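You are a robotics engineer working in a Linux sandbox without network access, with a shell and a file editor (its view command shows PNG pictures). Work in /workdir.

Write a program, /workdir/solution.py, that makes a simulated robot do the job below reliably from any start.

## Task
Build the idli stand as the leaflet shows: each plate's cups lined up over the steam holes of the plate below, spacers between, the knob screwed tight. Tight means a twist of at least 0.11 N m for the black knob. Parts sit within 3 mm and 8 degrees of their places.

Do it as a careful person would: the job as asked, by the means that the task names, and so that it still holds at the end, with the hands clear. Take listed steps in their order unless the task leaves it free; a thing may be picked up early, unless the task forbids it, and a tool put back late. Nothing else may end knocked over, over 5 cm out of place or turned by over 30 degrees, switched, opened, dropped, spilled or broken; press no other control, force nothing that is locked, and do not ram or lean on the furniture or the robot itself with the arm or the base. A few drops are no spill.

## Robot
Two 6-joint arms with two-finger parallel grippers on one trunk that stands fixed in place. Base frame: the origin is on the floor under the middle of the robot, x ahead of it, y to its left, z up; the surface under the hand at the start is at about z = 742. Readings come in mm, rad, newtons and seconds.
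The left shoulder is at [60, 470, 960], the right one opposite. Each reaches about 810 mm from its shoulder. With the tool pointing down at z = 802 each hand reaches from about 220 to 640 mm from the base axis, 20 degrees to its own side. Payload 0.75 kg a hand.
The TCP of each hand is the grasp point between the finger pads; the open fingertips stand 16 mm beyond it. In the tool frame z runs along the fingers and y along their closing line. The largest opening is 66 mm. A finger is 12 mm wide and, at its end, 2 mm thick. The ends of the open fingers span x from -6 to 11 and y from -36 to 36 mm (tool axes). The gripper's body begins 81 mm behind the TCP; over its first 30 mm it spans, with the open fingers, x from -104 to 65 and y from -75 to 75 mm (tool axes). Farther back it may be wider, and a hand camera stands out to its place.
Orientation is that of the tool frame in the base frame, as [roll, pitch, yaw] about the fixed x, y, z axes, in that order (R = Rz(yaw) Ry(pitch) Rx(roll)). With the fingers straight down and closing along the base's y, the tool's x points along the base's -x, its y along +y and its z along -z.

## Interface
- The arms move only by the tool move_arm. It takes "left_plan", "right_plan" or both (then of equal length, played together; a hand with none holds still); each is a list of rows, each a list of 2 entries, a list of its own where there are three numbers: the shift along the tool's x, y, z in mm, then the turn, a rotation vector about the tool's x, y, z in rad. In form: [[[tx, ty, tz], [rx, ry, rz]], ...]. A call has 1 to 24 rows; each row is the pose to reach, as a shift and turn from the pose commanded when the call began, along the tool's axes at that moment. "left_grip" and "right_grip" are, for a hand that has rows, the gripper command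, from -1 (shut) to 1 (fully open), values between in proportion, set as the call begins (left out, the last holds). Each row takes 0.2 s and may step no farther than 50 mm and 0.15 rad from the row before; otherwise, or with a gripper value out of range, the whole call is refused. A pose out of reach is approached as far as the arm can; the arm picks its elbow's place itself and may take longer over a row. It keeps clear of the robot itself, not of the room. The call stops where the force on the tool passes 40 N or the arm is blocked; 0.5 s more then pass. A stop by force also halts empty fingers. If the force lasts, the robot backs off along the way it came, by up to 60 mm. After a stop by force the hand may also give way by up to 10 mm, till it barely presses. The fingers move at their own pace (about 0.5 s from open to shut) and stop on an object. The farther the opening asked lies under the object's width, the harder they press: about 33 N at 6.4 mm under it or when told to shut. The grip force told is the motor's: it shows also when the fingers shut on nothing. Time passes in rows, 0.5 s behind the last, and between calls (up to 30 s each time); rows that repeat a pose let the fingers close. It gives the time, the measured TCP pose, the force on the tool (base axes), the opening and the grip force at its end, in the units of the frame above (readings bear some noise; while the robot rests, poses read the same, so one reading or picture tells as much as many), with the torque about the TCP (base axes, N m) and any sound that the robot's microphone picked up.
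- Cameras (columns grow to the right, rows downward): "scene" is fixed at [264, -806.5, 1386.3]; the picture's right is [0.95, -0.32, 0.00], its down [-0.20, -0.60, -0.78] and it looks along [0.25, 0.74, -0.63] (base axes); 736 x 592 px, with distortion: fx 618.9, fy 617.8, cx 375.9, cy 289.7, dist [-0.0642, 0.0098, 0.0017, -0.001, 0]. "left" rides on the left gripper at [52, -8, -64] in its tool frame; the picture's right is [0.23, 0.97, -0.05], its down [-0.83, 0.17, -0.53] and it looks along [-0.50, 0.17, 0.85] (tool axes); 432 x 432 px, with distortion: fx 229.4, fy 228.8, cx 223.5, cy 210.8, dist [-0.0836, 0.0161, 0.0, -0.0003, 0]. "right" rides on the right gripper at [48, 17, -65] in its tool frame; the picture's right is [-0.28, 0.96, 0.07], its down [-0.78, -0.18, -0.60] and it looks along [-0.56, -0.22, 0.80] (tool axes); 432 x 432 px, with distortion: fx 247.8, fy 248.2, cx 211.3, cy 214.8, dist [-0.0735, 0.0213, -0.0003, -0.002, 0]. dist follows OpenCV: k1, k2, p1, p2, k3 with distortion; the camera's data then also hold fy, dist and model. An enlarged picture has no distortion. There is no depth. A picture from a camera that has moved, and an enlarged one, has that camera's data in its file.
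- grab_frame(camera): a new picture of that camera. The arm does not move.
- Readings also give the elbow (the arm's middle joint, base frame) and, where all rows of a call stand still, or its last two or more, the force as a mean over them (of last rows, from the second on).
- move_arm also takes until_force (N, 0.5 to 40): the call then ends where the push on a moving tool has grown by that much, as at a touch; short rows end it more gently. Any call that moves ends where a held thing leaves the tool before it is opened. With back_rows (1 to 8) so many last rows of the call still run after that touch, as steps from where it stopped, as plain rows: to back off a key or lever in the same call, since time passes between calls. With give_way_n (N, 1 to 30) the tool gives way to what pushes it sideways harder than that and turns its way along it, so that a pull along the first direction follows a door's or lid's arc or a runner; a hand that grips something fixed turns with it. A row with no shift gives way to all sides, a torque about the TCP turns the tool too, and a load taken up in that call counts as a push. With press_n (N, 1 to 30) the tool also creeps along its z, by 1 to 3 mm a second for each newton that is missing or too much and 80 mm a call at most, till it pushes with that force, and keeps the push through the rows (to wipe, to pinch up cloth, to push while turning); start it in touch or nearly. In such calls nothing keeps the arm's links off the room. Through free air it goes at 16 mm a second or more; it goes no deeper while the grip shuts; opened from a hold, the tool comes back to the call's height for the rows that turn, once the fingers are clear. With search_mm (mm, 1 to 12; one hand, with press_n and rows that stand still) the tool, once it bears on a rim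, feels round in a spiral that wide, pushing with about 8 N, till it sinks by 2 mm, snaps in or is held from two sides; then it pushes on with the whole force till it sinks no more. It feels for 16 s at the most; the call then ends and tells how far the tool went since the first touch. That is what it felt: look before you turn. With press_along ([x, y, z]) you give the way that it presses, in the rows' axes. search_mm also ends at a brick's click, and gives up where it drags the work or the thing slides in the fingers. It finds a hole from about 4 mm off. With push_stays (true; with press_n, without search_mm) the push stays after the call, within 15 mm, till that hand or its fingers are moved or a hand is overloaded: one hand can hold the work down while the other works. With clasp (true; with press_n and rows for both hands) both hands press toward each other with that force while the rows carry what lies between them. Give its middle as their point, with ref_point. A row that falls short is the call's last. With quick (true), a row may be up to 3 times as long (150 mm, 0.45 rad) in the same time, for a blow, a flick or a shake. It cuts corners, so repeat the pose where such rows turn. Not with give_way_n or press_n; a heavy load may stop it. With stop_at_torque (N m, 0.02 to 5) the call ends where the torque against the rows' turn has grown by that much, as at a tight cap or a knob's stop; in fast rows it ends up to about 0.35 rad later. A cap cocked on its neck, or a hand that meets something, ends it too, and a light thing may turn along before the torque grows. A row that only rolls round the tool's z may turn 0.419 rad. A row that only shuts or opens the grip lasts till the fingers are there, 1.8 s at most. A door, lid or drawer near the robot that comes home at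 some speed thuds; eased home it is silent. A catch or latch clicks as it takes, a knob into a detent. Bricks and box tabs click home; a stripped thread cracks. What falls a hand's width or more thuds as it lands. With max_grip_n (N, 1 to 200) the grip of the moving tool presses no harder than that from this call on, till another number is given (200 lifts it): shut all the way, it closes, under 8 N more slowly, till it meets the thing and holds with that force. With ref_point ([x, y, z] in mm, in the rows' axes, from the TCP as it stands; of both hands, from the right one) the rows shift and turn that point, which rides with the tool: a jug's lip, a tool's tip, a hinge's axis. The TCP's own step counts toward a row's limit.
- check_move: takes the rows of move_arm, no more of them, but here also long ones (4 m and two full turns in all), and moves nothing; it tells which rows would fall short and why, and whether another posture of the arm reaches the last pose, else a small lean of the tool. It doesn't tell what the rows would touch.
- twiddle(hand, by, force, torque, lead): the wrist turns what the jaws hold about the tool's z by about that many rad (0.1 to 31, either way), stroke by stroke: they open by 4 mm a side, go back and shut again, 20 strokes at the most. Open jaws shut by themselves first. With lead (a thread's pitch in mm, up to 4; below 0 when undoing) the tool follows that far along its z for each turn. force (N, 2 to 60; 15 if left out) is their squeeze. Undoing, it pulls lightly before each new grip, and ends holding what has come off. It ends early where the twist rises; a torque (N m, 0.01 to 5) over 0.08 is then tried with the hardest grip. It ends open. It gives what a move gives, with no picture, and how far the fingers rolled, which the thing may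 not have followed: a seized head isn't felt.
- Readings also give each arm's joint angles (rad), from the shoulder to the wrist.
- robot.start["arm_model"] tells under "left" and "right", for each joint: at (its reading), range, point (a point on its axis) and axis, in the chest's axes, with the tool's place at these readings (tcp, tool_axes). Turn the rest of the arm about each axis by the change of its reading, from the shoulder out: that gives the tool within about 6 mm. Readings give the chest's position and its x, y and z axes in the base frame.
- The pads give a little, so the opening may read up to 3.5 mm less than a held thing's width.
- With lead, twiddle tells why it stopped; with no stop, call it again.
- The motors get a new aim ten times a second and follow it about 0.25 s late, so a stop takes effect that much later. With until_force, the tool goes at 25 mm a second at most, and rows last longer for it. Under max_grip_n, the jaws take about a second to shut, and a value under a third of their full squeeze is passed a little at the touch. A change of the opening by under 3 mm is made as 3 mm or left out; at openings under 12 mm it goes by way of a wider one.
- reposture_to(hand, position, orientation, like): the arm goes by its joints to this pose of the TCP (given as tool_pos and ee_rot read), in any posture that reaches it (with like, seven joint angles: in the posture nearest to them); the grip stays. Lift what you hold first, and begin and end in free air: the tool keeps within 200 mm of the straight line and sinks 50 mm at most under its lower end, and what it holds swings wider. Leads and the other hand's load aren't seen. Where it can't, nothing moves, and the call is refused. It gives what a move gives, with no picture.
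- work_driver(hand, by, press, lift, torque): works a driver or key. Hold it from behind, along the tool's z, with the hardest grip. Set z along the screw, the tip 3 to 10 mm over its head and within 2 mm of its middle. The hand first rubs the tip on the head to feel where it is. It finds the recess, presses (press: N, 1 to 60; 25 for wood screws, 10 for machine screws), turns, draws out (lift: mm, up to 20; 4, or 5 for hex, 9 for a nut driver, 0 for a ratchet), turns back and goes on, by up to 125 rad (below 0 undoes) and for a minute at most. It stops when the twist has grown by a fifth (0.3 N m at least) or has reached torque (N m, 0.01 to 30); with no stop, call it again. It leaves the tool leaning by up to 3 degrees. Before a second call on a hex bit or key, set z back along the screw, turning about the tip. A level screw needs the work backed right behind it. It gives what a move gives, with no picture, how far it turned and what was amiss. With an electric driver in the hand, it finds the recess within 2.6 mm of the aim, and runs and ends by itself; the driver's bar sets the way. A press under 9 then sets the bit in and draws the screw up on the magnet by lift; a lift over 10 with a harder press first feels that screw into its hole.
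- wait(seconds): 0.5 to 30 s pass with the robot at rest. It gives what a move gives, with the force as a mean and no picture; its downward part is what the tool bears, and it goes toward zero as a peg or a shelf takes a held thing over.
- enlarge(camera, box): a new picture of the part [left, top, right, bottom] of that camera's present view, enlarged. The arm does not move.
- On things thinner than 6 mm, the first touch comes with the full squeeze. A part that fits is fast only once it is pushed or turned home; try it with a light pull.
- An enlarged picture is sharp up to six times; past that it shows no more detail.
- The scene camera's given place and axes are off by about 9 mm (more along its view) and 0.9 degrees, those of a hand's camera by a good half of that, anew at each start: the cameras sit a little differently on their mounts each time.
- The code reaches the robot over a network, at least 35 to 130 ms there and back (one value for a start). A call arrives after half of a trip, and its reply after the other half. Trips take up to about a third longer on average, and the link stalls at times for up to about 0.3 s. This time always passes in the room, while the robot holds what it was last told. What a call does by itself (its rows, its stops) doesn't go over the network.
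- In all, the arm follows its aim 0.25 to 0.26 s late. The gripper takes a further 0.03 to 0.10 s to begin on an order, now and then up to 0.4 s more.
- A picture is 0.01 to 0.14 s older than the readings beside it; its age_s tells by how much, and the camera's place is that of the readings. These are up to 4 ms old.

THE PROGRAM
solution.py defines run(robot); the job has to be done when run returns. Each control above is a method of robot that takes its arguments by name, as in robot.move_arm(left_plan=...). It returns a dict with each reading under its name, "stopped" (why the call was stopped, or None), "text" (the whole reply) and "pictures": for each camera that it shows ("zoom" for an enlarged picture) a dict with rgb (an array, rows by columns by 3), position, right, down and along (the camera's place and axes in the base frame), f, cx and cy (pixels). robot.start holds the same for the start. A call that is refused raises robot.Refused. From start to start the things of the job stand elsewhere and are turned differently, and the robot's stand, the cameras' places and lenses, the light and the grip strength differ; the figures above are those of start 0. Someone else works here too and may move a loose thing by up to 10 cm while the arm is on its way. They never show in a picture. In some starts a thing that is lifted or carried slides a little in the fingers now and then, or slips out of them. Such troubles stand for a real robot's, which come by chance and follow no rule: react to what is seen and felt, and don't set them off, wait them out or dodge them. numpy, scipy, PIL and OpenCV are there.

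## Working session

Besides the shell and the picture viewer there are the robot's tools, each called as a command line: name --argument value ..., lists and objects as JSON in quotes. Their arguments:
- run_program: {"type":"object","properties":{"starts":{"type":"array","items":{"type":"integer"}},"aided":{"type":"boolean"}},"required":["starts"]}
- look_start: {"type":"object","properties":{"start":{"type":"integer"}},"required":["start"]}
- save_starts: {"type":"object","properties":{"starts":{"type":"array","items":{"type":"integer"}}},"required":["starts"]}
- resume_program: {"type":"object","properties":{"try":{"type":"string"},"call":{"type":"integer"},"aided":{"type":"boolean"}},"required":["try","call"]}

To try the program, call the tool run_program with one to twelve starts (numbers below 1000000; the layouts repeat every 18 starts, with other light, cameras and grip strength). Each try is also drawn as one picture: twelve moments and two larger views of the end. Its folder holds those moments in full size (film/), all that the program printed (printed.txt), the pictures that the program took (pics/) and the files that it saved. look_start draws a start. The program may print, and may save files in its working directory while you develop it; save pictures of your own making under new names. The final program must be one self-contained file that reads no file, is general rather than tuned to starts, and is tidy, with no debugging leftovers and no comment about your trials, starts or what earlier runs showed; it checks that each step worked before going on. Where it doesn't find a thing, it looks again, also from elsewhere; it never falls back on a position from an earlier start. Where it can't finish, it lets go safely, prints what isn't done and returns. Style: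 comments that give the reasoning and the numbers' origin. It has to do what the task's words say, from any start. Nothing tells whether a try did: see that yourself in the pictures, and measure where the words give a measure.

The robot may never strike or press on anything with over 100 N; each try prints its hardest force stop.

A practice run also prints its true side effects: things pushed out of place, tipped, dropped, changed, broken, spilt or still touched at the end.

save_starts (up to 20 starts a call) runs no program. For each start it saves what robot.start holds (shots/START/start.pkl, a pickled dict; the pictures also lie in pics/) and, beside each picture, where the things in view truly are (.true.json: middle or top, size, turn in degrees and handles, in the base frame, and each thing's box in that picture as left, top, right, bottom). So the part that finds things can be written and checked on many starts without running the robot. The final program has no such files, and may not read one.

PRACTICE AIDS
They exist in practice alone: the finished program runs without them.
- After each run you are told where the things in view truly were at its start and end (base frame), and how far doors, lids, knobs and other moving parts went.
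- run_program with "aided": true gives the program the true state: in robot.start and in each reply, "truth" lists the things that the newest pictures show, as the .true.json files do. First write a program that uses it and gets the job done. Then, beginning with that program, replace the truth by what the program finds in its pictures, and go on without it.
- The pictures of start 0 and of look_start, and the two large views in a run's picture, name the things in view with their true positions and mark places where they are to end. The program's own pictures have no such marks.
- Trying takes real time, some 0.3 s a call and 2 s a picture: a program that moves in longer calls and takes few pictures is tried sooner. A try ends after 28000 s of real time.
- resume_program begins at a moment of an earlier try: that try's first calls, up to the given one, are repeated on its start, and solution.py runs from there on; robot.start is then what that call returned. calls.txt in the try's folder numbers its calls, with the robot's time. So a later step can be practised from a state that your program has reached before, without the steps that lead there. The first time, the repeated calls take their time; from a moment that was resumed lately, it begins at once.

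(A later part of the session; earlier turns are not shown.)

```bash
cd /workdir && cat src/50_table.py src/60_plan.py
```

```text
# ------------------------------------------------------------------- table

RADIUS = {"plate": PLATE_RADIUS, "foot": FOOT_RADIUS, "knob": 16.0, "spacer": SPACER_RADIUS}
TOP = {"plate": HUB_HEIGHT, "knob": KNOB_HEIGHT, "spacer": SPACER_HEIGHT}

# The map of the table: cells of 2 mm over all that the arms can reach.
CELL, CORNER = 2.0, np.array([150.0, -700.0])
CELLS = CORNER + CELL * np.stack(np.mgrid[:300, :700], axis=-1)

# Clear of the robot's platform in front and of the leaflet behind.
WORKSPACE = (CELLS[..., 0] > 200) & (CELLS[..., 0] < 690) & (np.abs(CELLS[..., 1]) < 620)

# Where a hand looks the table over, as (x, y, yaw) for the left one. The views
# overlap, since the fingers hide half of each picture.
SCAN_POSES = ((270, 430, 0.0), (450, 430, 0.0), (470, 230, -0.3), (430, 50, -0.4),
              (270, 60, -0.1), (260, 250, 0.0))
SCAN_HEIGHT = 280.0
# Clears the rod by 35 mm even when the arm sags by 25.
TRAVEL_HEIGHT = 215.0


class Part:
    def __init__(self, kind, frame):
        self.kind, self.frame = kind, frame

    @property
    def place(self):
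        return self.frame[:3, 3]


class Table:
    """What lies where, and which of the table top is known to be there."""

    def __init__(self, arms):
        self.arms = arms
        self.survey, self.calibrated = Survey(arms), False
        self.parts, self.stand, self.top_plate, self.room = [], None, None, None
        # Cells seen green ever, seen green in this scan, and seen covered in this scan.
        self.top, self.bare, self.covered = np.zeros((3,) + WORKSPACE.shape, bool)

    @property
    def height(self):
        return self.survey.table

    @property
    def scale(self):
        return self.survey.scale

    def resting(self, kind, spot):
        """The origin of an upright part that stands at `spot`."""
        return np.r_[spot[:2], self.height + (kind == "plate") * CUP_DEPTH * self.scale]

    def travel(self, arm, goal, opening=None):
        """Takes an empty hand up, across and down."""
        start = arm.tool
        above = [shifted(tool, max(self.height + TRAVEL_HEIGHT - tool[2, 3], 0) * UP)
                 for tool in (start, goal)]
        arm.go(*above[int(above[0][2, 3] < start[2, 3] + 30):], goal, pace=35, opening=opening)

    def park(self, arm):
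        """Out of the other arm's way, with the table's middle in view."""
        goal = pose(pointing_down(-1.4 * arm.side, 0.55), [340, 400 * arm.side, self.height + SCAN_HEIGHT])
        if length(arm.tool[:3, 3] - goal[:3, 3]) > 40:
            self.travel(arm, goal, FULL_OPENING)

    def other(self, arm):
        return self.arms[arm is self.arms[0]]

    def nearest_arm(self, spot):
        return self.arms[int(spot[1] < 0)]

    def hover(self, arm, target, turn=0.0, height=TRAVEL_HEIGHT):
        """Brings `target` into view, from `turn` rad off the arm's direction."""
        self.park(self.other(arm))
        self.travel(arm, arm.viewpoint(target, self.height + height, arm.outward(target) + turn), FULL_OPENING)

    def tour(self):
        """Takes each arm in turn through the scan poses."""
        for arm in self.arms:
            for x, y, yaw in SCAN_POSES:
                self.travel(arm, pose(pointing_down(yaw * arm.side),
                                      [x, y * arm.side, self.height + SCAN_HEIGHT]), FULL_OPENING)
                yield arm
            self.park(arm)

    def blobs(self, arm):
        """(middle, radius, seen whole) of round things in view. Steel and black
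        plastic are at least 0.2 redder (in log red / green) than the green table."""
        view = arm.look()
        points = np.dstack([CELLS, np.full(CELLS.shape[:2], self.height + 10)])
        pixels = view.pixels(points)
        steep = unit(view.camera[:3, 3] - points)[..., 2] > 0.5
        valid = view.shows(pixels) & steep & ~arm.hides(view, pixels)
        if not valid.any():
            return []
        red = view.sample(view.redness, pixels)
        red -= np.percentile(red[valid], 25)
        self.bare |= valid & (red < 0.06)
        self.covered |= valid & (red > 0.1)
        self.top |= self.bare
        # What is cut off by the picture's border or a finger has no true middle.
        depth = CELL * ndimage.distance_transform_edt(ndimage.binary_fill_holes(valid & (red > 0.1)))
        whole = CELL * ndimage.distance_transform_edt(np.pad(valid, 1))[1:-1, 1:-1]
        found = []
        while depth.max() > 4:
            index = np.unravel_index(depth.argmax(), depth.shape)
            radius = depth[index]
            if WORKSPACE[index]:
                found.append((CELLS[index], radius, whole[index] > radius + (4 if radius < 40 else -1)))
            depth[length(CELLS - CELLS[index]) < 1.15 * radius + 6] = 0
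        return found

    def sight_plate(self, arm, spot):
        near = self.resting("plate", spot)
        view = arm.look(near, PLATE_RADIUS + 12)
        plate = find_plate(view, near, self.scale, 40)
        if plate is not None:
            # Plates cannot overlap, so one within a radius is the same one.
            gaps = [length(known[:2] - plate[:2, 3]) for known in self.survey.plates]
            self.survey.add_plate(arm, view, plate, int(np.argmin(gaps + [PLATE_RADIUS])))

    def varied_viewpoint(self, arm, spot, chance):
        """A free pose of random yaw, tilt and distance that shows `spot`."""
        for _ in range(2000):
            height, turn, tilt = chance.uniform([200, -1.5, -0.5], [300, 1.5, 0.55])
            tool = arm.viewpoint(self.resting("plate", spot), self.height + height,
                                 arm.outward(spot) + turn, [tilt])
            if 270 < tool[0, 3] < 540 and -130 < tool[1, 3] * arm.side < 420 and arm.slack(tool) > 0.15:
                return tool
        return None

    def calibrate(self):
        for arm in self.arms:
            arm.reposture(pose(pointing_down(0), [340, 440 * arm.side, self.height + SCAN_HEIGHT]))
        for arm in self.tour():
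            if sum(tip[0] is arm for tip in self.survey.tips) < 4:
                self.survey.add_fingertips(arm)
            for spot, radius, whole in self.blobs(arm):
                if whole and 56 < radius < 90:
                    self.sight_plate(arm, spot)
        self.survey.solve()
        chance = np.random.default_rng(len(self.survey.sightings))
        for arm in self.arms:
            # The third and fourth plates are the other arm's: they tie the two together.
            order = np.argsort([length(plate[:2] - arm.chain.shoulder[:2]) for plate in self.survey.plates])
            for number, count in zip(order, (4, 4, 3, 2)):
                for _ in range(count):
                    spot = self.survey.plates[number][:2]
                    tool = self.varied_viewpoint(arm, spot, chance)
                    if tool is not None:
                        arm.go(tool, pace=35)
                        self.sight_plate(arm, spot)
            self.park(arm)
        self.survey.solve()
        self.calibrated = self.survey.sound()
        if not self.calibrated:
            raise Trouble("too few plates were seen to calibrate the arms")

    def examine(self, arm, kind, spot, within):
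        near = self.resting(kind, spot)
        middle, radius = (near + 60 * UP, 85) if kind == "foot" else (near + 8 * UP, RADIUS[kind] + 8)
        return find_upright(arm.look(middle, radius + within), kind, near, self.scale, within)

    def identify(self, arm, spot, radius, whole):
        eye, behind = arm.camera[:3, 3], np.r_[spot, self.height + 10]
        sight = unit(behind - eye)
        for part in self.parts:
            if length(np.cross(sight, part.place + 5 * UP - eye)) < RADIUS[part.kind] + 4:
                return None
        for kind in ("foot", "knob", "spacer"):
            if whole and 0.6 < radius / RADIUS[kind] < (1.1 if kind == "foot" else 1.4):
                frame = self.examine(arm, kind, spot, 8 + RADIUS[kind] / 4)
                if frame is not None:
                    return Part(kind, frame)
        if radius > 40:
            # A plate may lie on the table or 110 mm up the rod: search from half way.
            near = behind + 45 * sight / sight[2]
            frame = find_plate(arm.look(near, PLATE_RADIUS + 35), near, self.scale, 45)
            return None if frame is None else Part("plate", frame)
        return None

    def note_parts(self, arm):
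        for blob in self.blobs(arm):
            part = self.identify(arm, *blob)
            if part is not None and all(length(part.place - known.place) > 8 for known in self.parts):
                self.parts.append(part)

    def stand_seen(self):
        """What shows of the stand, the bare foot or else the highest level
        plate, and how many plates it holds."""
        feet = [part for part in self.parts if part.kind == "foot"]
        raised = [part for part in self.parts if part.kind == "plate"
                  and part.place[2] > self.height + 18 and lean(part.frame) < 0.08]
        if feet or not raised:
            return next(iter(feet), None), 0
        top = max(raised, key=lambda part: part.place[2])
        return top, self.tier(top.frame)

    def tier(self, plate):
        """Which plate on the rod this is, counted from 1."""
        return round(((plate[2, 3] - self.height) / self.scale - COLLAR_TOP - HUB_BELOW) / TIER) + 1

    def unexplained(self, visited):
        """The middle of the largest patch that never showed bare table and holds
        no known part. Covered patches with table all round them go first."""
        reach = np.min([length(CELLS - arm.chain.shoulder[:2]) for arm in self.arms], axis=0)
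        patches = WORKSPACE & (reach < 740) & ~self.bare
        for spot, radius in visited + [(part.place[:2], RADIUS[part.kind] + 4) for part in self.parts]:
            patches &= length(CELLS - spot) > radius
        enclosed = ndimage.binary_fill_holes(self.bare | ~self.covered)
        for cells in (patches & self.covered & enclosed, patches):
            depth = CELL * ndimage.distance_transform_edt(cells)
            if depth.max() > 4:
                return CELLS[np.unravel_index(depth.argmax(), depth.shape)]
        return None

    def scan(self, count):
        """Finds the stand and the loose parts, `count` parts being on the rod.
        While any is missing, looks closer wherever it might be."""
        self.parts, visited = [], []
        self.bare[:] = self.covered[:] = False
        for arm in self.tour():
            self.note_parts(arm)
        for turn in (0.0, 0.7, -0.7) * 4:
            stand, plates = self.stand_seen()
            missing = Counter(ORDER[max(count, 2 * plates - 1):]) \
                - Counter(part.kind for part in self.parts if part is not stand)
            spot = self.unexplained(visited)
            if spot is None or stand is not None and not missing:
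                break
            arm = self.nearest_arm(spot)
            self.hover(arm, np.r_[spot, self.height + 20], turn, SCAN_HEIGHT)
            self.note_parts(arm)
            visited.append((spot, 50))
        stand, plates = self.stand_seen()
        if stand is None:
            raise Trouble("the stand is not to be seen")
        self.parts.remove(stand)
        self.stand = Part("foot", pose(np.eye(3), self.resting("foot", stand.place)))
        self.top_plate = stand.frame if plates else None
        self.room = CELL * ndimage.distance_transform_edt(
            np.pad(ndimage.binary_fill_holes(self.top), 1))[1:-1, 1:-1]

    def room_at(self, spots):
        """How far from `spots` the table top goes on in every direction."""
        index = np.rint((np.asarray(spots)[..., :2] - CORNER) / CELL).astype(int)
        return self.room[tuple(np.moveaxis(np.clip(index, 0, np.array(self.room.shape) - 1), -1, 0))]

    def obstacles(self, but=()):
        """Upright cylinders round all that stands here: rows of x, y, radius, top."""
        rows = [[*part.place[:2], RADIUS[part.kind], part.place[2] + TOP[part.kind]]
                for part in self.parts if part not in but]
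        if self.stand not in but:
            x, y, z = self.stand.place
            rows += [[x, y, FOOT_RADIUS, z + 12], [x, y, 25, z + ROD_TOP]]
            if self.top_plate is not None:
                rows.append([x, y, PLATE_RADIUS, self.top_plate[2, 3] + HUB_HEIGHT])
        return np.reshape(rows, (-1, 4))


# ---------------------------------------------------------------- planning

# Height of the fingertips over a part's origin: plates go by the hub, the stand
# by its rod, and the knob deep enough for its whole head to lie on the pads.
GRIP_HEIGHT = {"plate": 1.5, "spacer": 5.0, "knob": 9.5, "foot": 88.0}
# Opening on the way down: 6 mm or more to spare on each side.
APPROACH_OPENING = {"plate": 34.0, "spacer": 30.0, "knob": 44.0, "foot": 34.0}
# Costs count 1 for something that had better be avoided.
IMPOSSIBLE = 5.0


def hand_shape(arm, opening):
    """Points on the hand's outside, from the data sheet and pictures of it."""
    fingers = [[x, side * (opening / 2 + y), z] for side in (-1, 1)
               for xs, y, z in (((-2, 4, 10), 2, 16), ((-7, 4, 14), 8, 0), ((-18, 0, 20), 16, -25),
                                ((-30, 0, 30), 28, -55)) for x in xs]
    rail = [[x, y, -80] for x in (-30, 25) for y in (-77, -40, 0, 40, 77)]
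    bracket = [[x, y, z] for x, z in ((-70, -105), (-104, -98), (-118, -125)) for y in (-25, 25)]
    wrist = [[x, y, z] for x in (-38, 30) for y in (-30, 30) for z in (-130, -170, -210)]
    camera = arm.mount[:3, 3] + [[x, y, 0] for x in (-8, 16) for y in (-14, 14)]
    return np.vstack([fingers, rail, bracket, wrist, camera])


class Planner:
    """Chooses arms, grips and places. With the fingers straight down an arm
    reaches 560 mm from its shoulder, and each 0.1 rad of tilt adds 22 mm."""

    def __init__(self, table):
        self.table = table
        self.failed_grips = []

    def hardship(self, arm, tool, shape, obstacles, lift):
        """Cost of a tool pose, and of the way `lift` mm up from it."""
        slack = min(arm.slack(tool), arm.slack(shifted(tool, lift * UP)))
        if slack < 0:
            return np.inf
        points = apply(tool, shape)
        heights = points[:, 2] - self.table.height
        gaps = np.maximum(length(points[:, None, :2] - obstacles[:, :2]) - obstacles[:, 2],
                          points[:, None, 2] - obstacles[:, 3])
        gap = min(gaps.min(initial=99), heights[shape[:, 2] < -40].min())
        # The leaflet stands behind the parts and leans back by 0.45 mm per mm.
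        ground = points[:, :2] - np.outer(0.4 * heights, [1, 0])
        unknown = (ground[:, 0] > 590) & (self.table.room_at(ground) < 10) | (np.abs(points[:, 1]) > 570)
        turn = wrap(bearing(tool[:, 1]) - np.pi / 2 - arm.outward(tool[:3, 3]))
        failures = sum(length(failed[:3, 3] - tool[:3, 3]) < 30 and length(rotvec(inverse(failed) @ tool)) < 0.3
                       for failed in self.failed_grips)
        return (4 * max(0.2 - slack, 0) + (max(10 - gap, 0) / 5)**2 + 0.5 * unknown.sum() + failures
                + 0.1 * turn**2 + 0.5 * (np.pi - lean(tool))**2)

    def allowed(self, arm, tool):
        """Near the robot's platform the controller may hold the hand back."""
        if tool[0, 3] > 310:
            return True
        self.table.park(self.table.other(arm))
        return arm.reaches(shifted(tool, [-6, 0, -5]))

    def grips(self, arm, part, tilts=np.arange(-0.3, 0.75, 0.1), point=TIP):
        """Tool poses that take a part with `point` of the tool on its axis."""
        yaws = arm.outward(part.place) + np.radians(np.arange(-120, 121, 10))
        height = GRIP_HEIGHT[part.kind]
        if part.kind == "knob":
            yaws = bearing(part.frame[:, 0]) + np.arange(8) * LOBE
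        if part.kind == "foot" and self.table.top_plate is not None:
            height = np.clip(self.table.top_plate[2, 3] - self.table.height + 30, height,
                             (ROD_TOP - 14) * self.table.scale)
        slant = pose(rot(np.cross(UP, part.frame[:3, 2])), part.place)
        # A tilted fingertip dips one corner, 4.7 mm from its middle.
        return [slant @ tool_at((height + 4.7 * abs(np.sin(tilt))) * UP, yaw, tilt, point)
                for tilt in tilts for yaw in yaws]

    def grip_on_rod(self, part, **choices):
        """The best (arm, tool pose) for a part that is on the rod."""
        obstacles = self.table.obstacles([self.table.stand])
        ways = [(self.hardship(arm, tool, hand_shape(arm, 44), obstacles, 30), arm, tool)
                for arm in self.table.arms for tool in self.grips(arm, part, **choices)]
        cost, arm, tool = min(ways, key=lambda way: way[0])
        if cost > IMPOSSIBLE:
            raise Trouble(f"no arm gets at the {part.kind} on the rod")
        return arm, tool

    def transfer(self, part, targets, onto_stand=False):
        """The best way to take a part to one of the poses `targets`, as
        (arm, tool pose at the part, target), or None."""
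        table, best, least = self.table, None, IMPOSSIBLE
        here = table.obstacles([part])
        there = table.obstacles([part, table.stand] if onto_stand else [part])
        for arm in table.arms:
            shape = hand_shape(arm, APPROACH_OPENING[part.kind])
            tools = self.grips(arm, part)
            costs = [self.hardship(arm, tool, shape, here, 90) for tool in tools]
            for index in np.argsort(costs):
                if costs[index] > least:
                    break
                goals = [target @ inverse(part.frame) @ tools[index] for target in targets]
                totals = [costs[index] + self.hardship(arm, goal, shape, there, 35) for goal in goals]
                end = int(np.argmin(totals))
                if totals[end] < least and self.allowed(arm, tools[index]) and self.allowed(arm, goals[end]):
                    best, least = (arm, tools[index], targets[end]), totals[end]
        return best

    def tilt_needed(self, spots, spare=0.0):
        """For each arm, about the tilt with which it reaches `spots`."""
        return np.array([np.maximum(length(spots[..., :2] - arm.chain.shoulder[:2]) + spare - 560, 0) / 220
                         for arm in self.table.arms])

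    @staticmethod
    def in_the_way(part, sites):
        """Too near the finished stack for the hand to get at the part."""
        least = {"plate": 158.0, "spacer": 112.0, "knob": 150.0}[part.kind]
        return length(sites[..., :2] - part.place[:2]) < least

    def site(self):
        """Where to build. Screwing takes an upright hand, which mostly cannot
        reach the foot where it stands; parts in the way or out of reach cost
        a move more."""
        table = self.table
        sites = CELLS[::5, ::5].reshape(-1, 2)
        sites = np.vstack([table.stand.place[:2],
                           sites[(table.room_at(sites) > 70) & (sites[:, 0] > 280) & (sites[:, 0] < 500)]])
        at_site = self.tilt_needed(sites, np.r_[10, np.full(len(sites) - 1, 25)])
        costs = np.where(at_site.min(axis=0) > 0, np.inf, 0.0)
        costs[1:] += (1.0 if table.top_plate is None else 4.0) + length(sites[1:] - sites[0]) / 1000
        for part in table.parts:
            tilt = np.maximum(at_site, self.tilt_needed(part.place)[:, None]).min(axis=0)
            direct = (tilt <= 0.6) & ~self.in_the_way(part, sites)
            costs += np.where(direct, tilt**2, 1.0)
        return sites[costs.argmin()]

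    def free_spots(self, part, site):
        """Places for a part from which an upright hand can take it to `site`,
        the best first and some way apart."""
        table = self.table
        spots = CELLS[::5, ::5].reshape(-1, 2)
        obstacles = table.obstacles([part])
        gaps = (length(spots[:, None] - obstacles[:, :2]) - obstacles[:, 2]).min(axis=1) - RADIUS[part.kind]
        tilts = self.tilt_needed(spots, 15)
        onward = np.maximum(tilts, self.tilt_needed(site, 25)[:, None]).min(axis=0)
        hither = np.maximum(tilts, self.tilt_needed(part.place)[:, None]).min(axis=0)
        nearest = np.min([length(spots - arm.chain.shoulder[:2]) for arm in table.arms], axis=0)
        costs = onward + hither**2 + np.maximum(45 - gaps, 0) / 100 \
            + length(spots - part.place[:2]) / 1000
        costs[(gaps < 18) | (length(spots - site) < 175) | (nearest < 230) | (spots[:, 0] < 250)
              | (np.abs(spots[:, 1]) > 460) | (table.room_at(spots) < RADIUS[part.kind] + 15)] = np.inf
        chosen = []
        while len(chosen) < 5 and np.isfinite(costs.min()):
            chosen.append(spots[costs.argmin()])
            costs[length(spots - chosen[-1]) < 50] = np.inf
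        return chosen
```

```bash
cd /workdir && cat src/70_hand.py; cat src/80_job.py
```

```text
# ---------------------------------------------------------------- handling

def track(arm, kind, frame, scale, held):
    """A part's pose from close by, or None. One on the table may have been
    pushed by some mm; one that is `held` may have slid between the pads."""
    view = arm.look(apply(frame, 8 * UP), RADIUS[kind] + 14)
    outline = outline_of(kind, frame, view, scale)
    pixels = view.pixels(apply(frame, outline[:, 0]))
    # Between the fingers steel shows well against them; the black knob's far side does not.
    far_side = outline[:, 0, :2] @ apply(inverse(frame), view.eye)[:2] < 0
    lost = arm.hides(view, pixels) & (far_side if kind == "knob" else length(outline[:, 0, :2]) > 20)
    outline = outline[view.shows(pixels) & ~lost]
    if len(outline) < 40:
        return None
    if held:
        spread, axes = [3, 3, 2, 0.05, 0.1, 0.1], arm.tool[:3, :3]
        found, agreement = view.fit(outline, frame, spread, 3, axes)
        if agreement < 0.7:
            fits = [view.fit(outline, guess, spread, 1.5, axes)
                    for guess in likely_slides(view, outline[::2], frame, axes, kind == "plate")]
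            found, agreement = max(fits + [(found, agreement)], key=lambda fit: fit[1])
    else:
        found, agreement = view.fit(outline, frame, [9, 9, 0, 0, 0, 0.1], 6)
    return found if agreement > 0.45 else None


def likely_slides(view, outline, frame, tool_axes, may_spin):
    """The most promising poses among all those that keep a part between the pads."""
    angles, steps = np.arange(-0.3, 0.31, 0.05), np.arange(-7.5, 7.6, 1.25)
    shifts = np.array(list(itertools.product(steps, [0], steps))) @ tool_axes.T
    coarse, guesses = view.blurred(0.7 * view.per_mm(frame[:3, 3])), []
    for pitch, yaw in itertools.product(angles, angles if may_spin else [0.0]):
        turned = pose(rot(pitch * tool_axes[:, 1]) @ frame[:3, :3] @ rot_z(yaw), frame[:3, 3])
        promise = coarse.agreement(apply(turned, outline) + shifts[:, None, None])
        guesses.append((shifted(turned, shifts[promise.argmax()]), promise.max()))
    return [guess for guess, _ in sorted(guesses, key=lambda guess: -guess[1])[:4]]


class Load:
    """A part in a hand. `held` is its pose in the tool's frame."""

    def __init__(self, table, arm, part):
        self.table, self.arm, self.part = table, arm, part
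        self.held = inverse(arm.tool) @ part.frame

    @property
    def frame(self):
        return self.arm.tool @ self.held

    def tool_for(self, frame):
        return frame @ inverse(self.held)

    def check(self):
        """Measures anew how the part sits, for it may slide at any time."""
        kind = self.part.kind
        if self.arm.opening < 3:
            raise Trouble(f"the {kind} is not in the hand")
        if kind != "foot":
            frame = track(self.arm, kind, self.frame, self.table.scale, held=True)
            if frame is None:
                raise Trouble(f"the {kind} does not sit in the hand as it should")
            self.held = inverse(self.arm.tool) @ frame

    def carry(self, target):
        """To 20 to 45 mm above `target`. The load stays as low as what lies on
        its way allows, so that it has not far to fall should it slip."""
        table, kind = self.table, self.part.kind
        start, end = self.arm.tool, self.tool_for(target)
        tools = [start] + self.arm.path(start, end, 12.0)
        places = np.array([(tool @ self.held)[:3, 3] for tool in tools])
        obstacles = table.obstacles([self.part])
        gaps = length(places[:, None, :2] - obstacles[:, :2]) - obstacles[:, 2]
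        # The load has to clear what is beside it; the hand's body, which begins
        # 35 mm higher at the least, what is within 110 mm.
        floor = np.maximum(np.where(gaps < max(RADIUS[kind], 25) + 15, obstacles[:, 3], 0),
                           np.where(gaps < 110, obstacles[:, 3] - 35, 0)).max(axis=1, initial=table.height)
        levels = floor + (kind == "plate") * CUP_DEPTH
        levels[-1] = max(levels[-1], target[2, 3])
        levels = np.minimum(np.maximum.accumulate(levels), np.maximum.accumulate(levels[::-1])[::-1])
        # 25 mm for the sag, and 17 to spare.
        levels = ndimage.maximum_filter1d(levels, 5) + 42
        self.arm.go(*[shifted(tool, (level - place[2]) * UP)
                      for tool, place, level in zip(tools, places, levels)], pace=18)

    def set_down(self, target):
        """Lowers the part until the table bears it, and lets go."""
        arm, goal = self.arm, self.tool_for(target)
        arm.settle(shifted(goal, 14 * UP), across=2, upright=4)
        arm.lower(shifted(goal, -UP), step=3)
        self.part.frame = pose(rot_z(bearing(self.frame[:, 0])), np.r_[self.frame[:2, 3], target[2, 3]])
        arm.grip(APPROACH_OPENING[self.part.kind])
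        arm.rise(70)


# ----------------------------------------------------------------- the job

ANY_YAW = np.radians(np.arange(0, 360, 15))
# The task asks for 0.11 N m; the reading scatters by 0.02, friction by as much.
TIGHT = 0.18
# How far the last joint is turned each way; the controller stops it at 2.97 rad.
WRIST_LIMIT = 2.8
# Each attempt looks the table over anew and goes on from what it finds.
ATTEMPTS = 12


class Job:
    def __init__(self, robot):
        self.robot = robot
        self.arms = [Arm(robot, hand) for hand in ("left", "right")]
        self.table = Table(self.arms)
        self.planner = Planner(self.table)
        self.load = None
        # Parts on the rod, the knob's pose there, and the yaw still owed to the top plate.
        self.count, self.knob, self.due_yaw = 0, None, None
        self.twist = 0.0

    def seat(self):
        """The height at which the next part's underside comes to rest."""
        table = self.table
        if self.count == 0:
            return table.height + COLLAR_TOP * table.scale
        if ORDER[self.count] == "knob":
            return table.height + (ROD_TOP - KNOB_LEAD_IN) * table.scale
        return table.top_plate[2, 3] + (HUB_HEIGHT + (self.count % 2 == 0) * SPACER_HEIGHT) * table.scale

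    def inspect(self, arm):
        """Counts the parts on the rod, from the top plate's height and from
        whether a spacer or the knob sits on it."""
        table, scale = self.table, self.table.scale
        near = table.stand.place + COLLAR_TOP * UP
        if table.top_plate is not None:
            near[2] = table.top_plate[2, 3]
        evidence = 0.0
        for turn in (0.0, 0.8, -0.8):
            table.hover(arm, near, turn)
            plate = find_plate(arm.look(near, PLATE_RADIUS + 12), near, scale, 15)
            frame = table.examine(arm, "foot", near, 15) if plate is None else plate
            if frame is None:
                continue
            table.stand.place[:2], table.top_plate, self.count = frame[:2, 3], plate, 0
            if plate is None:
                return
            hub, self.count = apply(plate, HUB_HEIGHT * scale * UP), 2 * table.tier(plate) - 1
            if not 0 < self.count < len(ORDER) or lean(plate) > 0.08:
                self.count = 0
            elif ORDER[self.count] == "knob":
                self.knob, agreement = knob_on_hub(arm.look(hub + 16 * UP, 30), hub, scale)
                evidence += 2 * (agreement - 0.38)
            else:
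                evidence += spacer_evidence(arm.look(hub + 8 * UP, 22), hub, scale)
            if abs(evidence) > 0.25:
                self.count += int(evidence > 0)
                return
        raise Trouble("the stand cannot be made out where it was")

    def find_tip(self, arm):
        """The middle of the rod's top, where sight lines from three sides meet."""
        table = self.table
        tip = table.stand.place + ROD_TOP * table.scale * UP
        lines = []
        for turn in (0.0, 0.8, -0.8, -0.4, 0.4):
            table.hover(arm, tip, turn)
            view = arm.look(tip - 8 * UP, 18)
            eye = view.camera[:3, 3]
            frame, agreement = view.fit(table.scale * outline_of("rod", bearing(eye - tip)),
                                        pose(np.eye(3), tip), [9, 9, 0, 0, 0, 0], 4)
            if agreement > 0.35:
                sight = unit(frame[:3, 3] - eye)
                across = np.eye(3) - np.outer(sight, sight)
                lines.append(np.c_[across, across @ frame[:3, 3]])
            for three in itertools.combinations(lines, 3):
                system = np.vstack(three)
                point = np.linalg.lstsq(system[:, :3], system[:, 3], rcond=None)[0]
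                if np.abs(system @ np.r_[point, -1]).max() < 0.6 and length(point - tip) < 4:
                    return point
        raise Trouble("the rod's tip cannot be made out")

    def pick(self, arm, part, tool):
        """Takes a part, looking twice on the way down whether it is still there."""
        table, kind = self.table, part.kind
        grip = inverse(part.frame) @ tool
        if kind == "foot":
            self.inspect(arm)
            table.travel(arm, shifted(part.frame @ grip, 80 * UP), APPROACH_OPENING[kind])
        else:
            table.hover(arm, part.place)
            seen = table.examine(arm, kind, part.place, 10)
            if seen is not None:
                part.place[:2] = seen[:2, 3]
                table.travel(arm, shifted(part.frame @ grip, 45 * UP), APPROACH_OPENING[kind])
                seen = track(arm, kind, part.frame, table.scale, [9, 9, 2 * (kind == "plate"), 0, 0, 0.1])
            if seen is None:
                raise Trouble(f"a {kind} is not where it was")
            part.frame = seen
        tool = part.frame @ grip
        arm.settle(shifted(tool, (55 if kind == "foot" else 20) * UP), across=2, upright=5)
        arm.lower(tool, step=3.5)
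        if length(apply(arm.tool, TIP) - apply(tool, TIP)) > 4:
            self.planner.failed_grips.append(tool)
            raise Trouble(f"the hand does not get to a {kind}")
        arm.grip(0)
        self.load = Load(table, arm, part)
        arm.rise(20, pace=5)
        self.load.check()

    def move(self, part, spots):
        """Puts a part, or the stand, on the first of `spots` that can be reached."""
        for spot in spots:
            place = self.table.resting(part.kind, spot)
            plan = self.planner.transfer(part, [pose(rot_z(yaw), place) for yaw in ANY_YAW])
            if plan is not None:
                break
        else:
            raise Trouble(f"no arm can move the {part.kind} at {part.place.round()}")
        arm, tool, target = plan
        self.pick(arm, part, tool)
        self.load.carry(target)
        self.load.check()
        self.load.set_down(target)
        self.load = None
        return arm

    def arrange(self):
        """Clears a site within reach and puts the stand there."""
        table = self.table
        site = self.planner.site()
        for part in table.parts:
            if self.planner.in_the_way(part, site):
                self.move(part, self.planner.free_spots(part, site))
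        if length(site - table.stand.place[:2]) > 0:
            self.inspect(self.move(table.stand, [site]))

    def watch_stand(self, arm):
        """Returns a test of whether the stand's edges still lie where they now
        do in the picture of a parked arm."""
        table = self.table
        kind, frame = ("plate", table.top_plate) if self.count else ("foot", table.stand.frame)
        outline = table.scale * outline_of(kind, bearing(apply(inverse(frame), arm.camera[:3, 3])))
        aim = frame[:3, 3].copy(), RADIUS[kind] + 15
        frame, agreement = arm.look(*aim).fit(outline, frame, [9, 9, 2, 0.01, 0.01, 0.01], 4)
        return lambda: arm.look(*aim).agreement(apply(frame, outline))[0] > 0.5 * agreement - 0.05

    def choose(self, kind):
        """The nearest part of a kind, and the way to take it to the rod's top."""
        table = self.table
        yaws = ANY_YAW
        if kind == "plate" and self.count:
            yaws = bearing(table.top_plate[:, 0]) + THIRD * np.array([0.5, 1.5, 2.5])
        targets = [pose(rot_z(yaw), table.stand.place + ROD_TOP * table.scale * UP) for yaw in yaws]
        parts = sorted((part for part in table.parts if part.kind == kind),
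                       key=lambda part: length(part.place - table.stand.place))
        if not parts:
            raise Trouble(f"no {kind} is to be seen")
        for _ in range(3):
            for part in parts:
                plan = self.planner.transfer(part, targets, onto_stand=True)
                if plan is not None:
                    return (part,) + plan
            self.move(parts[0], self.planner.free_spots(parts[0], table.stand.place[:2]))
        raise Trouble(f"no arm can take a {kind} to the rod")

    def add(self, kind):
        """Puts the next part on the rod."""
        table, before = self.table, self.count
        part, arm, tool, target = self.choose(kind)
        self.inspect(arm)
        if self.count != before:
            raise Trouble("the rod does not hold what it should")
        tip = self.find_tip(arm)
        unmoved = self.watch_stand(table.other(arm))
        self.pick(arm, part, tool)
        load, mouth = self.load, -(kind == "plate") * HUB_BELOW * table.scale * UP
        yaw = bearing(target[:, 0])
        if kind == "plate" and before:
            yaw += wrap(bearing(table.top_plate[:, 0]) + THIRD / 2 - yaw, THIRD)
        target = pose(rot_z(yaw), tip - mouth)
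        load.carry(target)
        for _ in range(3):
            load.check()
            goal, point = load.tool_for(target), apply(load.held, mouth)
            arm.settle(shifted(goal, 14 * UP), point)
            if not unmoved():
                raise Trouble("the stand has moved")
            if arm.lower(shifted(goal, -7 * UP), point):
                break
            arm.rise(25)
        else:
            raise Trouble(f"the {kind} does not go onto the rod")
        # From here on the rod keeps the part, whatever happens.
        self.load, self.due_yaw = None, yaw if kind == "plate" and before else None
        table.parts.remove(part)
        # The part is let go 1.5 mm short of its seat, since fingertips that bear on
        # a plate turn it as they open. The rod, which stands between the fingers,
        # must stay short of the palm, 97 mm up.
        depth = min(tip[2] - self.seat() - 1.5, 91 / -goal[2, 2])
        arm.lower(shifted(goal, (10 - depth) * UP), point, step=6)
        if self.due_yaw is not None:
            load.check()
            goal, point = load.tool_for(target), apply(load.held, mouth)
            arm.settle(shifted(goal, (8 - depth) * UP), point, across=1.5, upright=5, angle=0.04)
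        arm.lower(shifted(goal, -depth * UP), point, step=3)
        arm.grip(44)
        arm.rise(depth + 30, pace=15)
        if kind == "plate":
            table.top_plate = shifted(target, (self.seat() - tip[2]) * UP)
        self.inspect(arm)
        if self.count != before + 1:
            raise Trouble(f"the {kind} is not seen on the rod")

    def take_on_rod(self, arm, tool, opening):
        """Brings the open fingers down along the rod to `tool`."""
        table = self.table
        above = table.height + (ROD_TOP + KNOB_HEIGHT) * table.scale - apply(tool, TIP)[2]
        table.park(table.other(arm))
        table.travel(arm, shifted(tool, (above + 25) * UP), opening)
        arm.settle(shifted(tool, above * UP), upright=5, angle=0.02)
        arm.lower(shifted(tool, 8 * UP), step=6)
        arm.lower(tool, step=3)
        if length(apply(arm.tool, TIP) - apply(tool, TIP)) > 4:
            raise Trouble("the hand does not get down the rod")

    def align(self):
        """Turns the top plate if it is more than half the allowed 8 degrees off."""
        table = self.table
        for _ in range(3):
            error = wrap(self.due_yaw - bearing(table.top_plate[:, 0]), THIRD)
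            if abs(error) < np.radians(4):
                self.due_yaw = None
                return
            plate = Part("plate", table.top_plate)
            arm, tool = self.planner.grip_on_rod(plate)
            self.take_on_rod(arm, tool, APPROACH_OPENING["plate"])
            arm.grip(0)
            load = Load(table, arm, plate)
            arm.rise(8)
            load.check()
            goal = load.tool_for(pose(rot_z(bearing(plate.frame[:, 0]) + error), plate.place))
            arm.settle(shifted(goal, 7 * UP), load.held[:3, 3], across=1.5, upright=4)
            arm.lower(shifted(goal, 1.5 * UP), load.held[:3, 3])
            arm.grip(44)
            self.inspect(arm)
        raise Trouble("the top plate does not stay lined up")

    def wind_back(self, arm):
        """Opens and rolls back by whole lobes, as far as the last joint goes."""
        arm.balance()
        arm.grip(50)
        arm.roll(-LOBE * ((arm.chain.joints(arm.command)[5] + WRIST_LIMIT) // LOBE), 0.35)

    def tighten(self, arm):
        """Turns the knob on in small steps until it is tight, and returns the
        twist reached. The table's friction alone holds the stand against only
        0.13 N m, so the hand bears down; above 20 N the pads would slide off."""
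        arm.roll(-0.08, 0.1)
        arm.roll(0.08, 0.03)
        friction = (arm.twist() + arm.twist()) / 2
        arm.grip(0)
        twists = [0.0]
        for force in (12, 17):
            arm.bear_down(force)
            # Past its seat the knob takes 0.4 N m for each rad: 0.025 a step.
            for _ in range(12):
                arm.roll(0.06, 0.03)
                twists.append(arm.twist() - friction)
                if min(twists[-2:]) > TIGHT:
                    return min(twists[-2:])
            if np.mean(twists[-4:]) < TIGHT / 2:
                break
        return min(twists[-2:])

    def screw(self):
        """Runs the knob down, about five turns, in strokes of the last joint.
        Lets go early if the hand strays from the knob's head."""
        table, axis = self.table, TIP * [0, 1, 1]
        # The fingers go on two lobes, with the wrist's axis on the rod's.
        arm, tool = self.planner.grip_on_rod(Part("knob", self.knob), tilts=[0.0], point=axis)
        self.take_on_rod(arm, tool, 50)
        resists = False
        for _ in range(10):
            strayed = apply(arm.tool, axis) - apply(table.top_plate, HUB_HEIGHT * table.scale * UP)
            if length(strayed[:2]) > 8 or not 4 < strayed[2] < 20 or lean(arm.tool) < np.pi - 0.05:
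                break
            if resists:
                self.twist, resists = self.tighten(arm), False
                if self.twist > TIGHT:
                    break
            else:
                arm.grip(0)
                if not 20 < arm.opening < 34:
                    raise Trouble("the knob is not between the fingers")
                # Unless the hand follows the knob down, the thread lifts the stand.
                arm.bear_down(5)
                stroke = WRIST_LIMIT - arm.chain.joints(arm.command)[5]
                resists = bool(arm.roll(stroke, 0.12, stop_at_torque=0.08)["stopped"])
            self.wind_back(arm)
            arm.settle(pose(arm.tool[:3, :3], tool[:3, 3]), axis, across=1.5, upright=2.5)
        arm.balance()
        arm.grip(50)
        arm.rise(45)
        self.inspect(arm)

    def knob_gap(self):
        return self.knob[2, 3] - apply(self.table.top_plate, HUB_HEIGHT * self.table.scale * UP)[2]

    def build(self):
        table = self.table
        was = table.stand
        if not table.calibrated:
            table.calibrate()
        table.scan(self.count)
        if was is None or length(was.place - table.stand.place) > 10:
            self.due_yaw = None
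        self.inspect(table.nearest_arm(table.stand.place))
        if self.count % 2 and self.due_yaw is not None:
            self.align()
        self.arrange()
        while self.count < len(ORDER):
            self.add(ORDER[self.count])
            if self.due_yaw is not None:
                self.align()
        for _ in range(4):
            if self.count == len(ORDER) and self.twist <= TIGHT:
                self.screw()
        if self.count < len(ORDER) or self.twist <= TIGHT or self.knob_gap() > 3.5:
            raise Trouble("the knob is not screwed home")

    def put_back(self):
        """Sets what is still in the hand down where it was taken."""
        load, self.load = self.load, None
        if load is not None and load.arm.opening > 3:
            load.arm.rise(30)
            load.carry(load.part.frame)
            load.set_down(load.part.frame)

    def withdraw(self):
        """Lets go and takes both hands out of the way, straight up at first."""
        for arm in self.arms:
            if arm.opening < 28:
                arm.grip(arm.opening + 16)
            if arm.tool[2, 3] < self.table.height + ROD_TOP + 40:
                arm.rise(40)
            self.table.park(arm)
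            arm.reposture(arm.tool)

    def attempt(self, step):
        """Whether a step works. A ValueError is a fit that came to nothing."""
        try:
            step()
        except (Trouble, self.robot.Refused, ValueError) as trouble:
            print(f"Trouble: {trouble}.")
            return False
        return True

    def not_done(self):
        if self.count < len(ORDER):
            return "still to go on the rod: " + ", ".join(ORDER[self.count:]) + "; the knob is not tight"
        return "the knob is not known to be tight"


def run(robot):
    job = Job(robot)
    for _ in range(ATTEMPTS):
        built = job.attempt(job.build)
        job.attempt(job.put_back)
        clear = any(job.attempt(job.withdraw) for _ in range(3))
        if not clear:
            print("Not done: the hands are not clear.")
        if built or not clear:
            break
    print("The stand is built and its knob is tight." if built else f"Not done: {job.not_done()}.")
```

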